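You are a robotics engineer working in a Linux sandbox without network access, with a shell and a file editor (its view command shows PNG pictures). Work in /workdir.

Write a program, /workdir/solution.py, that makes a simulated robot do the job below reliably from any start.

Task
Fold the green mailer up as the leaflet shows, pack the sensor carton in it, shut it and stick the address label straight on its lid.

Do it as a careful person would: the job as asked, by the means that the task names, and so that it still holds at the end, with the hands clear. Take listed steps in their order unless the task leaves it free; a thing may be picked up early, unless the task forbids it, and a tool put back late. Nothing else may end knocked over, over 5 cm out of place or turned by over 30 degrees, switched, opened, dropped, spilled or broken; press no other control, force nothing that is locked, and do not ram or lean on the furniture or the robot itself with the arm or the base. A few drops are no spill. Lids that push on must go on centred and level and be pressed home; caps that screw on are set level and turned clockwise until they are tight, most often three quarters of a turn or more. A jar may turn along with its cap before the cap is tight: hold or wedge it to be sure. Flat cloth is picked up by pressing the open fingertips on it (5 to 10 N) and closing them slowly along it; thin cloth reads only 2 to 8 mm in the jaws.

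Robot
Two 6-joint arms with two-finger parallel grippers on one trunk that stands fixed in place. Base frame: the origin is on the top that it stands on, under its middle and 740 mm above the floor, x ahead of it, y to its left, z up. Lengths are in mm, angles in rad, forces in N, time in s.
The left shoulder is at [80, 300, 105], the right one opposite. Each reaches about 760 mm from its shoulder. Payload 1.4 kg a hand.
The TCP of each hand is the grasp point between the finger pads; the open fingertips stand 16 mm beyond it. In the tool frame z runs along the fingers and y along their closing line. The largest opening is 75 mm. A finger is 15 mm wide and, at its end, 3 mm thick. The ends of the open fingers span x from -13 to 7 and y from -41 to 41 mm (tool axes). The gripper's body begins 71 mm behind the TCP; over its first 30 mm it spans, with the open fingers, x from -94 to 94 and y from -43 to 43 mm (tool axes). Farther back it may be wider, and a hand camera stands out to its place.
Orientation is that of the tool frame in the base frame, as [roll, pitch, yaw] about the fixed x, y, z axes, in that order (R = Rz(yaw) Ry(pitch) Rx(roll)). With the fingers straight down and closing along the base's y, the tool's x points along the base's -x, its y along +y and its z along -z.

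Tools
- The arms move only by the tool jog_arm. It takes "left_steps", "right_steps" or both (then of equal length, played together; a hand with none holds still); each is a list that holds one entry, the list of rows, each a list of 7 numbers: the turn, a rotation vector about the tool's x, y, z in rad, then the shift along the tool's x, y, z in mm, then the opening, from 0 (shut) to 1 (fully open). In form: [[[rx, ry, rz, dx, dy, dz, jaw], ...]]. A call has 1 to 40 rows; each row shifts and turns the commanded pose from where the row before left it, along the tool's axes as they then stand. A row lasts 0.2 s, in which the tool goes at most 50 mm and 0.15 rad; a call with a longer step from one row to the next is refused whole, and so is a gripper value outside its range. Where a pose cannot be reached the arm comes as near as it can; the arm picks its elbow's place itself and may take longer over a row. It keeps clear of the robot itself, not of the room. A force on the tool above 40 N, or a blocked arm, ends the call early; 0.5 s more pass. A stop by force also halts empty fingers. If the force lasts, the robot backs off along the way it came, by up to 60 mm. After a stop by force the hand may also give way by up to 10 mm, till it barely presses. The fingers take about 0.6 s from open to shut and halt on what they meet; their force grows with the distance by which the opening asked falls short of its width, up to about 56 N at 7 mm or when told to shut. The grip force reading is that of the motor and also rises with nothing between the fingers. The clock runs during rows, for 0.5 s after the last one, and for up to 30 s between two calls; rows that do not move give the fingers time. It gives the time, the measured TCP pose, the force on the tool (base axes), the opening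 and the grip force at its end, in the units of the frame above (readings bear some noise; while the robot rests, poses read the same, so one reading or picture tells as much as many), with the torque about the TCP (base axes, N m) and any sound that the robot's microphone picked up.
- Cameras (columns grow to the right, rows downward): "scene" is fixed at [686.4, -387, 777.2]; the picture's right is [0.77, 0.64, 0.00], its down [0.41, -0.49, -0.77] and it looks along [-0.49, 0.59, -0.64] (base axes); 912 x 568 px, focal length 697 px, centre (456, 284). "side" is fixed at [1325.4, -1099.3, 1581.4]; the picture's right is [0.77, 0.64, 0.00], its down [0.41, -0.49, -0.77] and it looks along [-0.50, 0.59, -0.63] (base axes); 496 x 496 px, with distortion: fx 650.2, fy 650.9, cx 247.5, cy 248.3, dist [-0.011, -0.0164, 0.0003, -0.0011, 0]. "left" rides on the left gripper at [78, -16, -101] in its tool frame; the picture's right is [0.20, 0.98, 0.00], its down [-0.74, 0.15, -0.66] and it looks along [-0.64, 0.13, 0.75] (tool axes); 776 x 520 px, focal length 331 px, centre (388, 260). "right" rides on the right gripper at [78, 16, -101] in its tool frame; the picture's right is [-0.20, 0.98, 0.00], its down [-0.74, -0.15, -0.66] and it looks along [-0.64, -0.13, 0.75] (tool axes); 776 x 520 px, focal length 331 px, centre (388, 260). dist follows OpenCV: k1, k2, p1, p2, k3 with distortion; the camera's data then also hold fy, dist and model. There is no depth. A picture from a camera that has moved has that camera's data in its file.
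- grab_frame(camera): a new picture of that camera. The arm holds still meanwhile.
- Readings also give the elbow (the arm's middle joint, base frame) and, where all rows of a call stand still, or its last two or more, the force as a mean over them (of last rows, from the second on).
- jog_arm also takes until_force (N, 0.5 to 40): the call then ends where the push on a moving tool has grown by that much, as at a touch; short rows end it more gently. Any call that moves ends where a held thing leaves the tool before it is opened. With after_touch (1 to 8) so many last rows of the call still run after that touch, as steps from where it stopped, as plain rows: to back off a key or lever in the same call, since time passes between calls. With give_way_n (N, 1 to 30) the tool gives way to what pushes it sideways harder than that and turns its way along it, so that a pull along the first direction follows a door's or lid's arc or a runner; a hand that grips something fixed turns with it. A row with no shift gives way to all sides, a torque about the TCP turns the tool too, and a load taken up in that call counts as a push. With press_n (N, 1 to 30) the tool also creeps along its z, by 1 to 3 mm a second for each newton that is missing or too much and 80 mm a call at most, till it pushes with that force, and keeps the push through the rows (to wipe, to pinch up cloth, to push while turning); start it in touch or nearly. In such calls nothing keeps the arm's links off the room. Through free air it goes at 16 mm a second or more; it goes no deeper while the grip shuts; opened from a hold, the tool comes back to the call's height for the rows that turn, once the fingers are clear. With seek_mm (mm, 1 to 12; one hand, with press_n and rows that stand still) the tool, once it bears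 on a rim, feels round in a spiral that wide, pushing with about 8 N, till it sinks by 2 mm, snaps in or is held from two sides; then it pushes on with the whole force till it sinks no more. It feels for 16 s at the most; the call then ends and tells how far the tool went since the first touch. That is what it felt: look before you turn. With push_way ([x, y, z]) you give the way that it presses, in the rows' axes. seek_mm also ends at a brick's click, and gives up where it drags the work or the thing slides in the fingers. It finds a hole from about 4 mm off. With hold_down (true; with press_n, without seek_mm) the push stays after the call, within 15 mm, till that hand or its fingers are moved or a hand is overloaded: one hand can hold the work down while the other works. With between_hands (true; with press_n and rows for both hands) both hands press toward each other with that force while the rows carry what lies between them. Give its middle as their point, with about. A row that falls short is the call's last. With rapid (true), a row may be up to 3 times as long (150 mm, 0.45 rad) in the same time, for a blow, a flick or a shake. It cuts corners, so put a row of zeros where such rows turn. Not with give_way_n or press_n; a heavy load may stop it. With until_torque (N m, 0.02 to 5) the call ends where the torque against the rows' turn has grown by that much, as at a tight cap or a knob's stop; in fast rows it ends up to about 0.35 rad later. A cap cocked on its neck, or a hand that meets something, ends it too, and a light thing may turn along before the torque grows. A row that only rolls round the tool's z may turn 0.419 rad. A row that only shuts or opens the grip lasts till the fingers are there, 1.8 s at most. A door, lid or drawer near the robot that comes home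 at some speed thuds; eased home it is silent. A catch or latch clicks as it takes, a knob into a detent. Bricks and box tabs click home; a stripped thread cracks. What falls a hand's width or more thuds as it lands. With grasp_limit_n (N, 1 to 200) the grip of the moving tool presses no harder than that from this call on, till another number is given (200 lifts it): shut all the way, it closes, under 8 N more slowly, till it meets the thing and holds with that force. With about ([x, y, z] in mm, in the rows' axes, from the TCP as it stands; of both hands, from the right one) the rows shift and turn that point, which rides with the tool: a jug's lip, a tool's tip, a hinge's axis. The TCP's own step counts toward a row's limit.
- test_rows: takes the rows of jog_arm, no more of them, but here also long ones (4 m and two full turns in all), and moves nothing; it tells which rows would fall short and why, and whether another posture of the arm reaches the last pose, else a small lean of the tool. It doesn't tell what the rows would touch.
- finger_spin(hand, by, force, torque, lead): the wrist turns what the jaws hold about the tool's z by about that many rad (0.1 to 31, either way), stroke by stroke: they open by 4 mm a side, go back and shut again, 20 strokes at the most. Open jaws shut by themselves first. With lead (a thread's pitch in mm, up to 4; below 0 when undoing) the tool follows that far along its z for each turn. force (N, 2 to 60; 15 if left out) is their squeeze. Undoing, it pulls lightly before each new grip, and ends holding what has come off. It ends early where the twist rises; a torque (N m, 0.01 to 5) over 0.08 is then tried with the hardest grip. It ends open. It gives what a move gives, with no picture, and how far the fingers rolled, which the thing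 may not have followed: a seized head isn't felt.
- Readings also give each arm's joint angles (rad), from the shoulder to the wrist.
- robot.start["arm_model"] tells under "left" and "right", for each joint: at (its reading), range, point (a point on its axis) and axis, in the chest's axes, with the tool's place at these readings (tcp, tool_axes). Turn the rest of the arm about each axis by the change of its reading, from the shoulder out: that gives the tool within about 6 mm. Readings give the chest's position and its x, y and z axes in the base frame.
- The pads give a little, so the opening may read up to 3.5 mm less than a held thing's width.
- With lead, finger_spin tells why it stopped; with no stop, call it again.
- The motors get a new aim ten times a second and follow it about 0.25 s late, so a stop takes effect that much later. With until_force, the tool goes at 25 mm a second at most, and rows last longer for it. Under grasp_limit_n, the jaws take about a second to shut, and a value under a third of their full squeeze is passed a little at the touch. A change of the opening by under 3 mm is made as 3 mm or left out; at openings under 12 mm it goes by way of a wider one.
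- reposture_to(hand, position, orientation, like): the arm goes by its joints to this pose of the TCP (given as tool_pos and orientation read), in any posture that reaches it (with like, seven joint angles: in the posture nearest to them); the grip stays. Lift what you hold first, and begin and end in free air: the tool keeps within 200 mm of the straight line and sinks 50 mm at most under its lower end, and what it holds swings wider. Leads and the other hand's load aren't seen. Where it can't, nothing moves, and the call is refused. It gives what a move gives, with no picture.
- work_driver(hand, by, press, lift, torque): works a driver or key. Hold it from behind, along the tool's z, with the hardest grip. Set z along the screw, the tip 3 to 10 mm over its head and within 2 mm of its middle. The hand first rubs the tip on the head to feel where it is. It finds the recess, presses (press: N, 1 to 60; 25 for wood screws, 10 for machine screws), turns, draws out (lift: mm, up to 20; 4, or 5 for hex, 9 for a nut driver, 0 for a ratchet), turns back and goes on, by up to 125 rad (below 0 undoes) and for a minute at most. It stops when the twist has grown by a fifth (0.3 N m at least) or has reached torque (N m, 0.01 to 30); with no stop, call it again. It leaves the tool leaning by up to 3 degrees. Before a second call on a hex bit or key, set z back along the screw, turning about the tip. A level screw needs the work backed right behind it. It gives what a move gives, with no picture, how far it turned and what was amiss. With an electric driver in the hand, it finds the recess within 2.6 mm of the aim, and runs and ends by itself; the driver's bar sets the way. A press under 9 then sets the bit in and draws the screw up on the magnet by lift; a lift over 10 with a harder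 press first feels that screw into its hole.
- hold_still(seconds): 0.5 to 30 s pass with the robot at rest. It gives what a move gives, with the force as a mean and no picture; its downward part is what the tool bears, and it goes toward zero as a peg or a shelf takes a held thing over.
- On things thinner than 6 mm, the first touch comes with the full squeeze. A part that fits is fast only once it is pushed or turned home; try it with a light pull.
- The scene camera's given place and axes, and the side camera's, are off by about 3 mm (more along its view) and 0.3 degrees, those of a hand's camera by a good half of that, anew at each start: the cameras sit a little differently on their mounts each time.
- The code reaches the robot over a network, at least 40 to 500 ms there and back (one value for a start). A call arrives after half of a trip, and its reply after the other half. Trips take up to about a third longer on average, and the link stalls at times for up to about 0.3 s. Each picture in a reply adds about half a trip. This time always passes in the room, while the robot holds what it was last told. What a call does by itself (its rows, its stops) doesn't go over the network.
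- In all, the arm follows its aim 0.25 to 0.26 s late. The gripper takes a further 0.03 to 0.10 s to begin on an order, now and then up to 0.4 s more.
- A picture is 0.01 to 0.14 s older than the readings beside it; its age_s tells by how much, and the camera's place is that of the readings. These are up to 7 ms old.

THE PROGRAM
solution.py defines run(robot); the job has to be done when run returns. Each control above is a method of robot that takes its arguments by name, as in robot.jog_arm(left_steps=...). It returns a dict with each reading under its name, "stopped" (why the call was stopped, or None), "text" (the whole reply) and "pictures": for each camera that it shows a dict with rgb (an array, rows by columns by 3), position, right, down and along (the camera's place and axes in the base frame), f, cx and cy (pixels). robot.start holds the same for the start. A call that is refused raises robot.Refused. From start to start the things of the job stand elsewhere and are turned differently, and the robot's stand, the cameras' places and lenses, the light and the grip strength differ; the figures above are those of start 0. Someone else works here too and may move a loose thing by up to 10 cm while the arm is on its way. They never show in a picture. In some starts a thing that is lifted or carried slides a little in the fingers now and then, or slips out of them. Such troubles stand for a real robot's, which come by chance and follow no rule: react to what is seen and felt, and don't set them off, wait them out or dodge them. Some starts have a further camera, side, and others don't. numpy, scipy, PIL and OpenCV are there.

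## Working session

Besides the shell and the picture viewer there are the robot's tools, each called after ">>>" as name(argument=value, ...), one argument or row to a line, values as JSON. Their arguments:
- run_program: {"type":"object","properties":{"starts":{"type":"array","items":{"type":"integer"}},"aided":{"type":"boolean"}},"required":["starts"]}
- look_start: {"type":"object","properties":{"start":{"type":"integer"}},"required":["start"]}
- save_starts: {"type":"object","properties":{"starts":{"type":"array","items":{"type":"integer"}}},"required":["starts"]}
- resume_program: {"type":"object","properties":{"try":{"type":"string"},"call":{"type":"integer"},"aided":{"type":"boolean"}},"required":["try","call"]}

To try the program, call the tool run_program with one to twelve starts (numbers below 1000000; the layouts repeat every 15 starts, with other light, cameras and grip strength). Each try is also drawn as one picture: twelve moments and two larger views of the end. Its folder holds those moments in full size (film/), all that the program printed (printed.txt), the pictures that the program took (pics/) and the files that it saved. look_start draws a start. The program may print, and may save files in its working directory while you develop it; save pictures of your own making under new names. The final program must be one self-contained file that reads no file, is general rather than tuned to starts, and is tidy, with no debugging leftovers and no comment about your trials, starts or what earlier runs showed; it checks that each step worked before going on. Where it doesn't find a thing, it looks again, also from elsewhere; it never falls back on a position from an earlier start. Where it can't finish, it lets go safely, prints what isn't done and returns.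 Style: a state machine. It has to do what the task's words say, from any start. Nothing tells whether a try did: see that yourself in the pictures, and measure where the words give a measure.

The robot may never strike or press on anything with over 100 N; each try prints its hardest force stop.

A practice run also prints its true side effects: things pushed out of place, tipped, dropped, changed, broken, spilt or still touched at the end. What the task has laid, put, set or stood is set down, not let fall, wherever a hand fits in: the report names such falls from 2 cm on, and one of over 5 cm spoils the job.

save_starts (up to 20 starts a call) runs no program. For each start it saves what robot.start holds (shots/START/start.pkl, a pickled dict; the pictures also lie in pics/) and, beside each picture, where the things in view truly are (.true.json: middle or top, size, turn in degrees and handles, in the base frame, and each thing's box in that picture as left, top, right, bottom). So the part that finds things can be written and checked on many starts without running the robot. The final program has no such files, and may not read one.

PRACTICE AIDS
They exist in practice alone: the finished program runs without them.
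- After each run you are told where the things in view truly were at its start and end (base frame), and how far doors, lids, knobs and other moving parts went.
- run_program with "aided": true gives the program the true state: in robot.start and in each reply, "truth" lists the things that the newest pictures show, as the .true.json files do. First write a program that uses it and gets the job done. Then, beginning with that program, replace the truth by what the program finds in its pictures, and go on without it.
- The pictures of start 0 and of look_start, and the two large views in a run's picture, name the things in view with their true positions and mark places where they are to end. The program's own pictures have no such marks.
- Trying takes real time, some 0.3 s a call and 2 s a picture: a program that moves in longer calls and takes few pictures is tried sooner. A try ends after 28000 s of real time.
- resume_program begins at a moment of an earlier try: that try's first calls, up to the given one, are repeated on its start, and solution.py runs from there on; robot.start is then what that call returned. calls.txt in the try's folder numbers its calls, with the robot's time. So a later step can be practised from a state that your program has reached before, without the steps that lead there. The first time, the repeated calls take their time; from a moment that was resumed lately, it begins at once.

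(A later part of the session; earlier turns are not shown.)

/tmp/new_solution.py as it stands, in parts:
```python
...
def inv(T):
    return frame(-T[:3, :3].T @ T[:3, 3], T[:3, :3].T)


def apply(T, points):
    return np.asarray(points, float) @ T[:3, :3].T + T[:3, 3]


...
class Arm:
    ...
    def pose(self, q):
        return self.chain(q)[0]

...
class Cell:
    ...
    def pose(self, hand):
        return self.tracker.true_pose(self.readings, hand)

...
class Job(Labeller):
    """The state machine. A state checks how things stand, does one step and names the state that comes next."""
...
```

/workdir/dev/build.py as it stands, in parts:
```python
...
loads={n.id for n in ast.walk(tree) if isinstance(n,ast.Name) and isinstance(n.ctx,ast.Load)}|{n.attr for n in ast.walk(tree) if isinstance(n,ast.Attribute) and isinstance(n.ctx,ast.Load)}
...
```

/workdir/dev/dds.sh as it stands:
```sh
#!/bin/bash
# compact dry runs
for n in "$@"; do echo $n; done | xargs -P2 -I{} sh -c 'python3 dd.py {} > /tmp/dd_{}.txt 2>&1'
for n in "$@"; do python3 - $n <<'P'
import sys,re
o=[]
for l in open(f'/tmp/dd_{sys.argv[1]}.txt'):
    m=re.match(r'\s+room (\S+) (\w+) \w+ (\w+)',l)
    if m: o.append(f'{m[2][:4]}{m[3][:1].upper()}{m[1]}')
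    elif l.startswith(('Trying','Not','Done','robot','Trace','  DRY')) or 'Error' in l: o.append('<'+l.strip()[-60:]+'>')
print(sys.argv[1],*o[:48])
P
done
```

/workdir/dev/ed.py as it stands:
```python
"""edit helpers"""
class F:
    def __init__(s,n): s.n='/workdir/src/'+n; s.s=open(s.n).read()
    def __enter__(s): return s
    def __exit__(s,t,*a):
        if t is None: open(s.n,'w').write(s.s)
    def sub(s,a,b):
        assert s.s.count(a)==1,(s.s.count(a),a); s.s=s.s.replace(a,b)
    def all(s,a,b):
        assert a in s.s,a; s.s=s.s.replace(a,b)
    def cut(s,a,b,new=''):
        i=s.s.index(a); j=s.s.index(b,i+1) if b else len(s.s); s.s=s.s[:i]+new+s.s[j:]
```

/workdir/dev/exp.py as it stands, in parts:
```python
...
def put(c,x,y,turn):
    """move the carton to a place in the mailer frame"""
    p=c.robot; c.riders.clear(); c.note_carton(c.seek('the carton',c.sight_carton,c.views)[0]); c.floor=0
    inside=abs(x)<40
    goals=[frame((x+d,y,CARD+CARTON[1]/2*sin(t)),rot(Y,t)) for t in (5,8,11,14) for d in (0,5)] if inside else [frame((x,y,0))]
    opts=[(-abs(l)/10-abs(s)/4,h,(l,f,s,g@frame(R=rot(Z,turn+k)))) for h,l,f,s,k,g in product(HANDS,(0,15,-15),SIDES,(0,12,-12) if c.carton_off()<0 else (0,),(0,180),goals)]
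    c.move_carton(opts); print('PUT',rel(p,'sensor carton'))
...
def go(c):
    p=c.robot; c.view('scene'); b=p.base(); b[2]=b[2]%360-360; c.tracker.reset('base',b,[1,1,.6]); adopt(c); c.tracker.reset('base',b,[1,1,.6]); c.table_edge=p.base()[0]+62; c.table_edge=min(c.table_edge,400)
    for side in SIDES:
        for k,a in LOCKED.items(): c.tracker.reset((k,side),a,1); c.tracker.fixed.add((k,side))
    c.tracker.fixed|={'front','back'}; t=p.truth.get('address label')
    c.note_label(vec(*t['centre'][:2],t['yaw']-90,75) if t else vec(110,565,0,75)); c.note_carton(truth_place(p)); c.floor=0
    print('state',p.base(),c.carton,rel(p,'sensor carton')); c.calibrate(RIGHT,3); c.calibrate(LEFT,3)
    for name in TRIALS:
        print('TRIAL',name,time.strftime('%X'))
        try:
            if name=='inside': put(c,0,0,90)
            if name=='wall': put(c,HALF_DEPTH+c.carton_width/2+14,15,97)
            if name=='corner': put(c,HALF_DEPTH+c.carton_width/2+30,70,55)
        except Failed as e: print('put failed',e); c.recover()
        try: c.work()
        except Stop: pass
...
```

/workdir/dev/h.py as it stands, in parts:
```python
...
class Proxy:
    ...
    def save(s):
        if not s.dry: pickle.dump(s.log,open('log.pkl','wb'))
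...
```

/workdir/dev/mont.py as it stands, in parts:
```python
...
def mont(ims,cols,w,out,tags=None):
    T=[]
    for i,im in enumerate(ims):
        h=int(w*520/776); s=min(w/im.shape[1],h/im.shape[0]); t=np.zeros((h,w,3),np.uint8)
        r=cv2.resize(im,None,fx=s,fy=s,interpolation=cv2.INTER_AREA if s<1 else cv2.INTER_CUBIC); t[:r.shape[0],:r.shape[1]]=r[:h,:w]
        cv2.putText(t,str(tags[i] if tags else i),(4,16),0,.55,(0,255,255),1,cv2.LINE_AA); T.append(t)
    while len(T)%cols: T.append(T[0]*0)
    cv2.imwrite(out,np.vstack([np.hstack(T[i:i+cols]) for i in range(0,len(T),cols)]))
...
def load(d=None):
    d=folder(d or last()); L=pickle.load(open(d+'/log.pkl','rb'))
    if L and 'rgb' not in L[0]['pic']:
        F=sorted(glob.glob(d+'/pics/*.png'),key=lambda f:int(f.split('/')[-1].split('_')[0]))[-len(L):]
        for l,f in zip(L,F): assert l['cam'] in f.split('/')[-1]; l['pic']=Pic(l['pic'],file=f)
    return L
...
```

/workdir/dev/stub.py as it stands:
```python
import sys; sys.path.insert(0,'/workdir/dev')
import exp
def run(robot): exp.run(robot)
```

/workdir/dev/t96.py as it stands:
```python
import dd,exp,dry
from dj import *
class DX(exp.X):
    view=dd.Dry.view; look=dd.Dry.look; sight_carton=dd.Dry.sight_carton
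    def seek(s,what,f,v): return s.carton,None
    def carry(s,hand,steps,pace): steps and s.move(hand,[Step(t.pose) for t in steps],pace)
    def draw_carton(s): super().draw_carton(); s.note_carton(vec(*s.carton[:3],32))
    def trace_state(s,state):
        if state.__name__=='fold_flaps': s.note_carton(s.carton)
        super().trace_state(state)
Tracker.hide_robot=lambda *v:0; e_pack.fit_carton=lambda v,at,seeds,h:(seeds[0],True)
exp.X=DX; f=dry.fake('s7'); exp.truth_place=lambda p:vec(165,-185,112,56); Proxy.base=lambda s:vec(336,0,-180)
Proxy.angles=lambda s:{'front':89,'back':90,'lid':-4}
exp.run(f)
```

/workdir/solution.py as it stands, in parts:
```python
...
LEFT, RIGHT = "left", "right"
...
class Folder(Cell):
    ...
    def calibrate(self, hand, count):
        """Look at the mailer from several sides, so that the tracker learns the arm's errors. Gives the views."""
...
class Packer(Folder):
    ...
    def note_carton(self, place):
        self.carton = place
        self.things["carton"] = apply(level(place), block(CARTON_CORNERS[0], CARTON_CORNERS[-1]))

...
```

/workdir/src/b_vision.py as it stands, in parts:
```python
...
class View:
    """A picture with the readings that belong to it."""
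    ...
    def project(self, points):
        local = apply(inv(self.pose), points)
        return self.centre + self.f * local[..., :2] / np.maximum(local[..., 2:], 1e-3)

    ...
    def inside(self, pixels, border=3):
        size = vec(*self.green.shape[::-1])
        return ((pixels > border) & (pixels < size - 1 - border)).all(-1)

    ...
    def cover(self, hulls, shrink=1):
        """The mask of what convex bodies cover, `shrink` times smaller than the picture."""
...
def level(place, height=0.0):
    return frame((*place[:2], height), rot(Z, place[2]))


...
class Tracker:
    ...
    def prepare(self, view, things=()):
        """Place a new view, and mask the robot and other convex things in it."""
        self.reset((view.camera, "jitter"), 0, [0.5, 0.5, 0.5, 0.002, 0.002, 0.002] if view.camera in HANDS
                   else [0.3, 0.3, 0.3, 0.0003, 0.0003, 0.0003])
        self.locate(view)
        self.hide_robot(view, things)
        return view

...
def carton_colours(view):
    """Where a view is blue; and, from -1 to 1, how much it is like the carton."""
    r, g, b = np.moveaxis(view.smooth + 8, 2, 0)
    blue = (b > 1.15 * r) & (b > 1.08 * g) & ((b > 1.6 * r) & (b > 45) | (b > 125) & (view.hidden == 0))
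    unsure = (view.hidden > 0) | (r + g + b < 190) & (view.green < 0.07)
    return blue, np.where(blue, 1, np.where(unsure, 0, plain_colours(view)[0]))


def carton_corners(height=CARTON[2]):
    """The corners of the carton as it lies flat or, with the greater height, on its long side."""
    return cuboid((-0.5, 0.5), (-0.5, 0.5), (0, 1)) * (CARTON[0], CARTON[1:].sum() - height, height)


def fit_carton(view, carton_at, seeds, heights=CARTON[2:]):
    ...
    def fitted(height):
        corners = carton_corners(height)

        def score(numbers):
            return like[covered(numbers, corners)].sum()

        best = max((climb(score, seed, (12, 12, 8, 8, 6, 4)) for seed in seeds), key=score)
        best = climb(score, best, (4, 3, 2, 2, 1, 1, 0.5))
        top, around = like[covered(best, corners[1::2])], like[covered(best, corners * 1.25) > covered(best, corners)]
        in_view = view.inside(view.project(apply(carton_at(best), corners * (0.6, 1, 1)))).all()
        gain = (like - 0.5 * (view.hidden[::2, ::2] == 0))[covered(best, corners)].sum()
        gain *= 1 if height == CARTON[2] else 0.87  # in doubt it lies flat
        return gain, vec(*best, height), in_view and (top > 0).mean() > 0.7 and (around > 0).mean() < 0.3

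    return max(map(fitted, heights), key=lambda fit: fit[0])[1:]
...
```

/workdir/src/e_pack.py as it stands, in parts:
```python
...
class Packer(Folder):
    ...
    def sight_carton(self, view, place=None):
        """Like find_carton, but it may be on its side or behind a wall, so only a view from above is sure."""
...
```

```bash
cd /workdir/dev; export OMP_NUM_THREADS=1; python3 - <<'P'
s=open('exp.py').read()
s=s.replace("""        except Failed as e: print('put failed',e)""","""            if name=='drag':
                put(c,105,-10,90); c.note_carton(c.seek('the carton',c.sight_carton,c.views)[0]); c.draw_carton()
        except Failed as e: print('put failed',e)""")
s=s.replace("c.calibrate(RIGHT,3); c.calibrate(LEFT,3)","c.calibrate(RIGHT,2); c.calibrate(LEFT,2)").replace("c.carton_width/2+14,15,97","c.carton_width/2+10,15,94")
open('exp.py','w').write(s)
P
echo "wall drag" > trial.txt; timeout 200 python3 t96.py 2>&1 | cut -c1-120 | grep -v '^==' | tail -20; cp stub.py ../solution.py
```

```text
state [ 336.    0. -180.] [ 165. -185.  112.   56.] carton [191. 125.  16.] yaw -89 tilt 0 z [0.0, 32.0]
TRIAL wall 16:13:44
  move the carton (0,-1,0,([[0.1,1.,0.,82.5],[-1.,0.1,0.,15.],[0.,0.,1.,0.],[0.,0.,0.,1. r [171.1 185.   98. ] F[ 0. -0.
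  close (([165,-185,112,56.]),True) 
PUT carton [191. 125.  16.] yaw -89 tilt 0 z [0.0, 32.0]
  draw the carton along (90,70,180) l [ 89.5   6.3 100.5] F[-0.  0. -0.] gap 2.4/0 
  move the carton (0,-1,0,([[0.,-1.,0.1,-4.],[1.,0.,0.,0.],[-0.,0.1,1.,6.9],[0.,0.,0.,1. l [130.5  14.9  74. ] F[-0.  0.
  close (([205.5,-15.,-90.,32.]),True) 
TRIAL drag 16:13:49
  move the carton (-15,1,0,([[0,-1,0,105.],[1,0,0,-10.],[0,0,1,0.],[0,0,0,1.]])) r [-3.9  0.1 74. ] F[ 0. -0. -0.] gap 7
  close (([340,0,-90,32.]),True) 
PUT carton [191. 125.  16.] yaw -89 tilt 0 z [0.0, 32.0]
  draw the carton along (90,90,180) l [105.  -10.1  77. ] F[-0.  0. -0.] gap 2.4/0 
  move the carton (0,-1,0,([[0.,-1.,0.1,-4.],[1.,0.,0.,0.],[-0.,0.1,1.,6.9],[0.,0.,0.,1. l [143.5  24.9  74. ] F[-0.  0.
  close (([192.5,-25.,-90.,32.]),True) 
```

>>> resume_program(
  try="079_start412",
  call=401,
  aided=true,
)

```text
start 412: the program ran to its end; ended at 1244 s after 176 calls; force stops 0; side effects: none; picture: runs/081_start412/film.png
truly, at the start (base frame, mm): green mailer middle [259.0, 301.0, 2.0], turned 81.0 degrees; sensor carton middle [145.0, -125.0, 16.0], turned 91.0 degrees; green mailer inside top [255.0, 301.0, 3.0], turned 81.0 degrees; address label middle [127.0, 544.0, 75.0], turned 91.0 degrees; green mailer front wall middle [343.0, 287.0, 2.0], turned to 0.0 degrees (shut 90.0, open 0.0); green mailer right front ear middle [359.0, 396.0, 2.0], turned to -0.0 degrees (shut 90.0, open 0.0); green mailer left front ear middle [325.0, 179.0, 2.0], turned to -0.0 degrees (shut 90.0, open 0.0); green mailer right outer wall middle [277.0, 417.0, 2.0], turned to -0.0 degrees (shut 90.0, open 0.0); green mailer right wall top middle [282.0, 449.0, 2.0], turned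 to 0.0 degrees (shut 90.0, open 0.0); green mailer left outer wall middle [240.0, 184.0, 2.0], turned to -0.0 degrees (shut 90.0, open 0.0); green mailer right inner wall middle [287.0, 480.0, 2.0], turned to 0.0 degrees (shut 90.0, open 0.0); green mailer left wall top middle [235.0, 152.0, 2.0], turned to 0.0 degrees (shut 90.0, open 0.0); green mailer back wall middle [174.0, 314.0, 2.0], turned to -0.0 degrees (shut 90.0, open 0.0); green mailer right back ear middle [193.0, 422.0, 2.0], turned to 0.0 degrees (shut 90.0, open 0.0); green mailer left inner wall middle [230.0, 121.0, 2.0], turned to 0.0 degrees (shut 90.0, open 0.0); green mailer left back ear middle [158.0, 205.0, 2.0], turned to 0.0 degrees (shut 90.0, open 0.0)
truly, at the end (base frame, mm): green mailer middle [341.0, 7.0, 2.0], turned -90.0 degrees; sensor carton middle [347.0, 7.0, 19.0], turned 90.0 degrees; green mailer inside top [345.0, 7.0, 3.0], turned -90.0 degrees; address label middle [127.0, 544.0, 75.0], turned 91.0 degrees; green mailer lid middle [398.0, 7.0, 115.0], turned to 0.3 degrees (shut 90.0, open 0.0); green mailer front wall middle [284.0, 7.0, 30.0], turned to 89.2 degrees (shut 90.0, open 0.0); green mailer left wall top middle [340.0, 92.0, 60.0], turned to 80.5 degrees (shut 90.0, open 0.0); green mailer right wall top middle [341.0, -78.0, 60.0], turned to 82.0 degrees (shut 90.0, open 0.0); green mailer back wall middle [397.0, 7.0, 31.0], turned to 89.4 degrees (shut 90.0, open 0.0); green mailer left inner wall middle [340.0, 88.0, 32.0], turned to 98.7 degrees (shut 90.0, open 0.0); green mailer tuck flap middle [398.0, 7.0, 195.0], turned to 0.0 degrees (shut 90.0, open 0.0); green mailer left outer wall middle [340.0, 96.0, 31.0], turned to 89.6 degrees (shut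 90.0, open 0.0); green mailer left lid wing middle [397.0, 106.0, 115.0], turned to 1.2 degrees (shut 90.0, open 0.0); green mailer right inner wall middle [341.0, -74.0, 32.0], turned to 97.2 degrees (shut 90.0, open 0.0); green mailer right outer wall middle [341.0, -81.0, 31.0], turned to 89.6 degrees (shut 90.0, open 0.0); green mailer right lid wing middle [398.0, -91.0, 115.0], turned to 0.3 degrees (shut 90.0, open 0.0)
truly, parts that move: green mailer front wall turns from 90 (shut) to 0 (open) degrees: 0 at the start, 0 to 89.3 on the way, 89.2 at the end; green mailer right front ear turns from 90 (shut) to 0 (open) degrees: -0 at the start, -0 to 89.5 on the way, 89.5 at the end; green mailer left front ear turns from 90 (shut) to 0 (open) degrees: -0 at the start, -0 to 89.5 on the way, 89.5 at the end; green mailer right outer wall turns from 90 (shut) to 0 (open) degrees: -0 at the start, -0 to 89.6 on the way, 89.6 at the end; green mailer right wall top turns from 90 (shut) to 0 (open) degrees: 0 at the start, 0 to 82 on the way, 82 at the end; green mailer left outer wall turns from 90 (shut) to 0 (open) degrees: -0 at the start, -0 to 89.6 on the way, 89.6 at the end; green mailer right inner wall turns from 90 (shut) to 0 (open) degrees: 0 at the start, 0 to 97.3 on the way, 97.2 at the end; green mailer left wall top turns from 90 (shut) to 0 (open) degrees: 0 at the start, 0 to 80.5 on the way, 80.5 at the end
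```

```bash
cd /workdir; cp bak/08/solution.py solution.py; cut -c1-180 runs/081_start412/trace.txt | grep -v '^   look.*err \[[^B]*$'
```

```text
state [ 340.    7. -180.] [ 165. -185.  112.   56.] carton [175. 192.  28.] yaw -68 tilt 90 z [0.0, 56.0]
TRIAL wall 16:15:52
  found the carton right pics 9 10 [ 165.5 -183.6  112.    56. ] true ([165.0, -185.0, 28.0], 112.0)
  move the carton (0,-1,0,([[0.1,1.,0.,82.5],[-1.,0.1,0.,15.],[0.,0.,1.,0.],[0.,0.,0.,1. r [175.9 189.3  96.6] F[0. 1. 1.] gap 50.8/0  | [ 340.    7. -180.] 0 c424
  close (([164.,-185.1,112.,56.]),True_)  | [ 340.    7. -180.] 0 c424
PUT carton [85. 16. 28.] yaw -86 tilt 90 z [0.0, 56.0]
== survey call 438 t 934 carton [85. 16. 28.] yaw -86 tilt 90 z [0.0, 56.0] | [ 341.    7. -180.]
== pack_carton call 438 t 934 carton [85. 16. 28.] yaw -86 tilt 90 z [0.0, 56.0] | [ 341.    7. -180.]
  found the carton right pics 16 16 [254.9  -9.   94.5  56. ] true ([256.0, -9.0, 28.0], 94.0)
  draw the carton along (90,70,180) l [ 93.2   2.3 101.5] F[ 1. -1. -0.] gap 0.0/39  | [ 341.    7. -180.] 0 c443
== pack_carton call 448 t 962 carton [113.  13.  16.] yaw -96 tilt 0 z [0.0, 32.0] | [ 341.    7. -180.]
  found the carton left pics 20 20 [227.6  -5.9  84.   32. ] true ([228.0, -6.0, 16.0], 84.0)
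  move the carton (0,1,0,([[0.,1.,0.1,-4.],[-1.,0.,0.,0.],[-0.,-0.1,1.,6.9],[0.,0.,0.,1. l [115.6   9.4  74.9] F[ 0.  1. -1.] gap 74.9/0  | [ 341.    7. -180.] 0 c451
  close (([228.1,-4.9,84.,32.]),False_)  | [ 341.    7. -180.] 0 c451
Trying again to pack the carton: the carton is not where it was.
== pack_carton call 461 t 995 carton [113.  13.  16.] yaw -96 tilt 0 z [0.0, 32.0] | [ 341.    7. -180.]
  found the carton right pics 26 27 [227.6  -2.5  83.   32. ] true ([228.0, -6.0, 16.0], 84.0)
  move the carton (0,1,0,([[0.,1.,0.1,-4.],[-1.,0.,0.,0.],[-0.,-0.1,1.,6.9],[0.,0.,0.,1. l [111.8   8.   75.4] F[ 0. -1.  1.] gap 74.6/0  | [ 341.    7. -180.] 0 c467
  close (([227.6,-5.5,84.,32.]),False_)  | [ 341.    7. -180.] 0 c467
Trying again to pack the carton: the carton is not where it was.
== pack_carton call 477 t 1043 carton [113.  13.  16.] yaw -96 tilt 0 z [0.0, 32.0] | [ 341.    7. -180.]
  found the carton right pics 33 34 [228.1  -2.5  83.5  32. ] true ([228.0, -6.0, 16.0], 84.0)
  move the carton (0,1,0,([[0.,1.,0.1,4.],[-1.,0.,0.,0.],[-0.,-0.1,1.,6.9],[0.,0.,0.,1.] l [112.1   7.   76.4] F[ 0. -0.  0.] gap 74.9/0  | [ 341.    7. -180.] 0 c483
  close (([228.1,-4.5,84.5,32.]),False_)  | [ 341.    7. -180.] 0 c483
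Trying again to pack the carton: the carton is not where it was.
== pack_carton call 493 t 1092 carton [113.  13.  16.] yaw -96 tilt 0 z [0.0, 32.0] | [ 341.    7. -180.]
  found the carton right pics 40 41 [228.4  -3.1  83.5  32. ] true ([228.0, -6.0, 16.0], 84.0)
  move the carton (0,1,0,([[0.,1.,0.1,-4.],[-1.,0.,0.,0.],[-0.,-0.1,1.,6.9],[0.,0.,0.,1. l [113.2   7.5  75.5] F[ 0. -0.  0.] gap 74.9/0  | [ 341.    7. -180.] 0 c499
  close (([227.4,-4.6,83.5,32.]),False_)  | [ 341.    7. -180.] 0 c499
Trying again to pack the carton: the carton is not where it was.
== pack_carton call 509 t 1141 carton [113.  13.  16.] yaw -96 tilt 0 z [0.0, 32.0] | [ 341.    7. -180.]
  found the carton right pics 47 48 [227.8  -3.2  83.   32. ] true ([228.0, -6.0, 16.0], 84.0)
  move the carton (0,-1,0,([[0.,1.,0.1,-4.],[-1.,0.,0.,0.],[-0.,-0.1,1.,6.9],[0.,0.,0.,1 r [116.3  10.   74.7] F[-1. -1. -0.] gap 74.6/0  | [ 341.    7. -180.] 0 c514
  close (([226.3,-5.2,84.,32.]),True_)  | [ 341.    7. -180.] 0 c514
== check_carton call 529 t 1167 carton [-4. -2. 19.] yaw -90 tilt 0 z [3.0, 35.0] | [ 341.    7. -180.]
  found the carton right pics 54 54 [346.1  10.9  90.   32. ] true ([345.0, 9.0, 19.0], 90.0)
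== fold_flaps call 529 t 1167 carton [-4. -2. 19.] yaw -90 tilt 0 z [3.0, 35.0] | [ 341.    7. -180.]
TRIAL drag 16:22:34
  found the carton right pics 54 54 [346.1  10.9  90.   32. ] true ([345.0, 9.0, 19.0], 90.0)
  move the carton (0,1,-12,([[-0,1,0,105.],[-1,-0,0,-10.],[0,0,1,0.],[0,0,0,1.]])) l [-2.7 -6.8 75.1] F[-2.  0. -1.] gap 74.6/0  | [ 341.    7. -180.] 0 c535
  close (([345.6,6.9,90.,32.]),True_)  | [ 341.    7. -180.] 0 c535
PUT carton [111. -11.  16.] yaw -90 tilt 0 z [0.0, 32.0]
  found the carton left pics 60 62 [232.7  20.7  90.   32. ] true ([230.0, 18.0, 16.0], 90.0)
  draw the carton along (90,90,180) l [109.6 -19.   76.4] F[0. 0. 0.] gap 0.0/39  | [ 341.    7. -180.] 0 c556
== survey call 561 t 1225 carton [157.  38.  16.] yaw -90 tilt 0 z [0.0, 32.0] | [ 341.    7. -180.]
== pack_carton call 561 t 1225 carton [157.  38.  16.] yaw -90 tilt 0 z [0.0, 32.0] | [ 341.    7. -180.]
  found the carton left pics 66 66 [182.9 -29.4  90.   32. ] true ([184.0, -31.0, 16.0], 90.0)
  move the carton (0,1,0,([[0.,1.,0.2,-8.],[-1.,0.,0.,0.],[-0.,-0.2,1.,8.3],[0.,0.,0.,1. l [158.1  30.3  72.2] F[ 0. -1.  0.] gap 74.9/0  | [ 341.    7. -180.] 0 c564
  close (([182.4,-29.9,90.,32.]),True_)  | [ 341.    7. -180.] 0 c564
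== check_carton call 577 t 1244 carton [-6.  0. 19.] yaw -90 tilt 0 z [3.0, 35.0] | [ 341.    7. -180.]
  found the carton left pics 72 72 [350.3   4.2  90.   32. ] true ([347.0, 7.0, 19.0], 90.0)
== fold_flaps call 577 t 1244 carton [-6.  0. 19.] yaw -90 tilt 0 z [3.0, 35.0] | [ 341.    7. -180.]
```

```bash
cd /workdir/dev; export OMP_NUM_THREADS=1; cat > t97.py <<'P'
from dj import *
import mont
from PIL import Image
L=mont.load('081'); model=pickle.load(open('/workdir/shots/7/start.pkl','rb'))
class R: start=model; Refused=Exception
c=Job(R); ims=[]
def state_after(k):
    for l in L[k+1:]:
        if 'before' in l: return pickle.loads(l['before'])
for k in map(int,sys.argv[1:]):
    l=L[k]; x,P,*_=state_after(k); c.tracker.x,c.tracker.P=x.copy(),P.copy()
    v=View(l['cam'],{**l['pic'],'rgb':l['pic']['rgb']},l['r']); c.tracker.prepare(v)
    pl,s=c.sight_carton(v); print(k,pl,s,[(t['centre'],t['yaw'],t['tilt']) for t in l['truth'] if 'carton' in t['name']])
    like=carton_colours(v)[1]; im=np.dstack([np.clip(-like,0,1)*200,np.clip(like,0,1)*200,v.hidden*120+40]).astype(np.uint8)
    C=carton_corners(pl[3]); cv=lambda k:v.cover([apply(level(pl),k)])>0
    _,aside,above=apply(inv(level(pl)),v.pose[:3,3])
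    print('  top',(like[cv(C[1::2])]>0).mean(),'around',(like[cv(C*1.25)>cv(C)]>0).mean(),'in view',v.inside(v.project(apply(level(pl),C*(.6,1,1)))).all(),aside/above)
    cv2.drawContours(im,cv2.findContours(cv(C).astype(np.uint8),0,1)[0],-1,(255,255,255),1)
    ims.append(np.vstack([im[:400,130:630],v.rgb[:400,130:630]]))
Image.fromarray(np.hstack(ims)).save('/workdir/v/m.png')
P
python3 t97.py 20 27 48
```

```text
20 [228.4  -4.3  84.   32. ] False [([228.0, -6.0, 16.0], 84.0, 0)]
  top 0.9953492305090479 around 0.3553918680023571 in view True 0.10198965246381392
27 [227.1  -5.2  84.   32. ] False [([228.0, -6.0, 16.0], 84.0, 0)]
  top 0.9962068364143705 around 0.35549252496602257 in view True 0.07740702068139434
48 [226.1  -5.1  84.   32. ] True [([228.0, -6.0, 16.0], 84.0, 0)]
  top 0.9919825708061002 around 0.09931385306991601 in view True 0.10515678324834304
```

View /workdir/v/m.png

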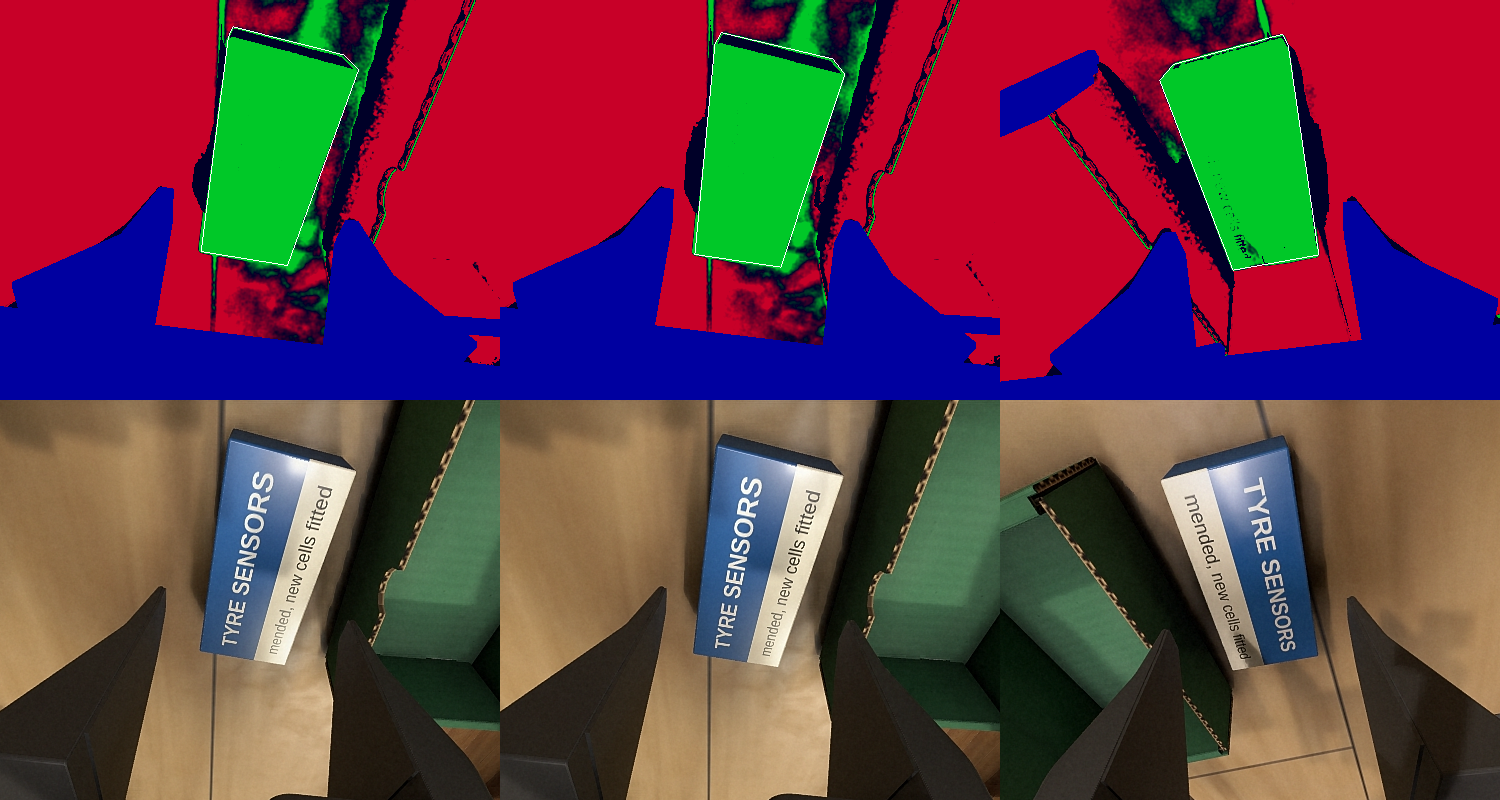

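```bash
cd /workdir/dev; export OMP_NUM_THREADS=1; cat > /tmp/e1.py <<'P'
from ed import *
with F('b_vision.py') as f:
    f.sub("""in_view and (top > 0).mean() > 0.7 and (around > 0).mean() < 0.3
""","""in_view and (top > 0).mean() > max(0.7, (around > 0).mean() + 0.45)
""")
P
PYTHONPATH=.:$PYTHONPATH python3 /tmp/e1.py; python3 t97.py 20 27 | grep -v '^ '; python3 build.py; timeout 250 ./dds.sh 0 11; cd ..; mkdir -p bak/09; cp -r src solution.py bak/09/; diff bak/08/solution.py solution.py | grep '^>' | cut -c3-
```

```text
20 [228.4  -4.3  84.   32. ] True [([228.0, -6.0, 16.0], 84.0, 0)]
27 [227.1  -5.2  84.   32. ] True [([228.0, -6.0, 16.0], 84.0, 0)]
undefined set() lines 2687 False
0 slidB20 liftF10 dragM0 foldF3 holdB4 raisB16 takeM6 foldB11 takeM11 foldE6 foldE4 takeM9 foldE6 foldE3 tipM17 takeM11 rollA5 tipM15 takeM5 rollA6 moveC1 moveC1 creaW1 foldT6 takeL13 pinL10 <Done.> <robot s 647.4000000000001 cpu 25>
11 slidB8 liftF10 liftF12 dragM7 foldF2 holdB4 raisB14 takeM5 foldB16 takeM7 foldE5 foldE3 takeM8 foldE2 foldE3 tipM13 takeM7 rollA5 tipM16 takeM1 rollA6 moveC1 moveC1 creaW1 foldT6 takeL14 pinL10 <Done.> <robot s 672.6 cpu 28>
# Carton frame: origin under its middle, x along it. Its place is x, y, turn and the height of its top.
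def carton_corners(height=CARTON[2]):
    """The corners of the carton as it lies flat or, with the greater height, on its long side."""
    return cuboid((-0.5, 0.5), (-0.5, 0.5), (0, 1)) * (CARTON[0], CARTON[1:].sum() - height, height)


def fit_carton(view, carton_at, seeds, heights=CARTON[2:]):
    """Fit three numbers, that `carton_at` makes a frame of, and one of the heights to the carton in a view;
    and whether it is well seen."""
    def covered(numbers, corners):
    def fitted(height):
        corners = carton_corners(height)

        def score(numbers):
            return like[covered(numbers, corners)].sum()
        best = max((climb(score, seed, (12, 12, 8, 8, 6, 4)) for seed in seeds), key=score)
        best = climb(score, best, (4, 3, 2, 2, 1, 1, 0.5))
        top, around = like[covered(best, corners[1::2])], like[covered(best, corners * 1.25) > covered(best, corners)]
        in_view = view.inside(view.project(apply(carton_at(best), corners * (0.6, 1, 1)))).all()
        gain = (like - 0.5 * (view.hidden[::2, ::2] == 0))[covered(best, corners)].sum()
        gain *= 1 if height == CARTON[2] else 0.87  # in doubt it lies flat
        return gain, vec(*best, height), in_view and (top > 0).mean() > max(0.7, (around > 0).mean() + 0.45)

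    return max(map(fitted, heights), key=lambda fit: fit[0])[1:]
    """The likeliest place of the carton, flat on the table, if any, and whether that is sure."""
        """The shut fingers come down on a spot (mailer frame)."""
        down = placed(apply(base, spot + 3 * cos(pitch) * Z), R, TIP)
        options = [(-u / 10, hand, ((u, -side * v, CARD), side * heading, pitch, side * roll))
                   for u, v, heading, pitch, roll
    def draw_along(self, what, spot, shift):
        """Press a fingertip on a spot (mailer frame) and draw what is under it along. Gives the hand."""
            steps = self.press_steps(spot, *aim)
        hand, details = self.approach(what, steps_of, options)
        self.trim(hand, steps_of(*details)[0], np.eye(3)[:2], 1)
        return hand

    def slide(self, shift):
        hand = self.draw_along("slide the blank", vec(-35, 0, CARD), shift)
OPEN_SPOT = vec(160, 40, 0)  # mailer frame: where the carton has room on all sides
        self.carton, self.carton_width = place, CARTON[1:].sum() - place[3]
        self.things["carton"] = apply(level(place), block(*carton_corners(place[3])[[0, -1]]))
    def sight_carton(self, view, place=None):
        """Like find_carton, but it may be on its side or behind a wall, so only a view from above is sure."""
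        place = find_carton(view)[0] if place is None else place
        if place is None:
            return None, False
        eye = view.pose[:3, 3]
        self.tracker.hide_robot(view, [apply(T, PANELS[name].slab) for name, T in self.tracker.frames().items()
                                       if apply(inv(T), [eye, (*place[:2], 20)])[:, 2].prod() < 0])
        place, sure = fit_carton(view, level, [place[:3]], CARTON[1:])
        _, aside, above = apply(inv(level(place)), eye)
        return place, sure and view.camera in HANDS and abs(aside) < 0.5 * above

    def carton_top(self):
        """The middle of the carton's top, mailer frame."""
        return apply(inv(self.tracker.base()), self.carton[[0, 1, 3]])

    def off_mailer(self, points):
        """How far each point is beside the mailer's walls; less than 0 between them."""
        return (np.abs(apply(inv(self.tracker.base()), points)[..., :2]) - (HALF_DEPTH, HALF_WIDTH)).max(-1)

    def carton_off(self):
        return self.off_mailer(self.carton[[0, 1, 3]])

    def carton_steps(self, lean, flip, slant, goal, slip=0.0):
        """The hand takes the carton aslant, and carries it to the goal (mailer frame): low, but over the walls."""
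        grip, width, corners = (self.carton[3] - 13) * Z, self.carton_width, carton_corners(self.carton[3])
        hold, goal = placed(grip, attitude(vec(sin(lean), 0, -cos(lean)), flip * X), TIP), self.tracker.base() @ goal
        start, end = level(self.carton) @ turn_about(grip, X, slant) @ hold, goal @ frame(-slip * X) @ hold
        way = [blend(frame(78 * Z) @ start, frame(goal[:3, 2] * 74) @ end, t) for t in np.linspace(0, 1, 6)]
        outline = apply(inv(hold), np.vstack([corners, corners * (0.33, 1, 1)]))
        dips = np.interp([self.off_mailer(apply(pose, outline)).min() for pose in way], (35, 80), (0, 45))
        return [Step(frame(55 * Z) @ start, width + 19), Step(start, width + 19, touch=touch),
                *(Step(frame(-dip * Z) @ pose, width, touch=touch) for pose, dip in zip(way, dips)),
                Step(end, width + 5, frames=self.posed({"lid": -14}), touch=touch)]

    def carton_options(self):
        """Ways to put a flat carton in, tilted so that the hand keeps off the open lid, or one on its side out.
        None of them if there is no room for that."""
        if self.carton[3] == CARTON[2]:
            goals = [(-abs(tilt - 9) / 2, frame((shift, 0, CARD + CARTON[1] / 2 * sin(tilt)), rot(Y, tilt)))
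                     for tilt, shift in product((5, 8, 11), (-8, -4, 0, 4))]
        else:
            goals = [(0, frame(OPEN_SPOT))]
        slants = (0, 12, -12, 20, -20) if self.carton_off() < 0 else (0,)
        options = [(bonus - abs(lean) / 10 - abs(slant) / 4, hand, (lean, flip, slant, goal @ frame(R=rot(Z, turn))))
                   for hand, lean, flip, slant, turn, (bonus, goal)
                   in product(HANDS, (0, 15, -15), SIDES, slants, (90, -90), goals)]
        fingers = apply(level(self.carton), cuboid((-8, 8), vec(*SIDES) * (self.carton_width / 2 + 13), [0]))
        if (self.off_mailer(fingers) > 7).all() or (self.off_mailer(fingers) < -7).all():
            with suppress(Failed):
                self.choose("move the carton", self.carton_steps, options)
                return options
        return []
        if steps and not self.move(hand, [Step(step.pose) for step in steps], pace):
            self.wait(1.5)
        if not -9 < self.gap(hand) - self.carton_width < 6:
    def set_back(self, hand, steps):
        """Take what the fingers still hold back along the way it came, and let go."""
        for _ in range(2):
            here = np.argmin([np.linalg.norm((step.pose - self.pose(hand))[:3, 3]) for step in steps[1:-1]]) + 1
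            if self.gap(hand) < 20 or self.move(hand, [Step(step.pose) for step in steps[here:0:-1]], 12):
                break
            self.wait(1.5)
        self.draw_off(hand, min(75, self.gap(hand) + 16) if self.gap(hand) > 20 else 0, 55)
        self.floor = CARTON[1]  # till the carton is seen again

    def move_carton(self, options):
        """False if a close look shows that it lies otherwise than was thought."""
        hand, details = self.approach("move the carton", self.carton_steps, options)
        place, sure = self.sight_carton(self.views[0], self.carton)
        if not sure:
        moved = np.abs(place - self.carton).max() > 20
        if moved:
            return False
            self.carry(hand, [], 0)
            held = self.pose(hand) @ inv(self.carton_steps(*details[:2], 0, details[3])[1].pose) @ level(place)
            self.look(hand, covering=[apply(held, carton_corners(place[3]) * 1.2)])
                                    [np.zeros(3)], place[3:])
            self.set_back(hand, steps)
        self.draw_off(hand, self.carton_width + 6, 70)
        goal = self.tracker.base() @ details[3]
        self.note_carton(vec(*goal[:2, 3], self.tracker["base"][2] + 90, place[3]))
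        return True

    def draw_carton(self):
        """Draw the carton by its top toward more room; across its length if it is on its side, which lays it flat."""
        top, axes = self.carton_top(), self.tracker.base()[:3, :3]
        shift = axes @ ((0 if self.carton_off() < 0 else OPEN_SPOT) - top) * (0.7, 0.7, 0)
        if self.carton[3] > CARTON[2]:
            across = level(self.carton)[:3, 1]
            shift = across * np.copysign(48, across @ shift)
            top += 7 * unit(shift) @ axes
        hand = self.draw_along("draw the carton along", top, unit(shift) * np.clip(np.linalg.norm(shift), 5, 70))
        self.note_carton(self.carton + (*shift[:2], 0, 0))
        self.expect(shift=6)
        self.look(hand)
MOST_FAILURES = 6   # in one state
        self.note_carton(self.seek("the carton", self.sight_carton, self.views)[0])
        self.floor, flat, inside = 0.0, self.carton[3] == CARTON[2], self.carton_off() < 0
        if flat and self.carton_off() > 70 and not self.stands_at(self.station(0), (25, 25, 12)):
            return self.pack_carton
        options = self.carton_options() if flat or inside else []
        if options:
            return self.check_carton if self.move_carton(options) and flat else self.pack_carton
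        self.draw_carton()
        return self.check_carton if flat and inside else self.pack_carton

    def check_carton(self):
        """find the carton in the mailer"""
        self.note_carton(self.seek("the carton", find_carton, self.views)[0])
        if (np.abs(self.carton_top()[:2]) > 30).any():
            return self.pack_carton
        del self.things["carton"]
        self.riders["carton"] = apply(level(vec(0, 0, 90), CARD), carton_corners())
        return self.fold_flaps
```

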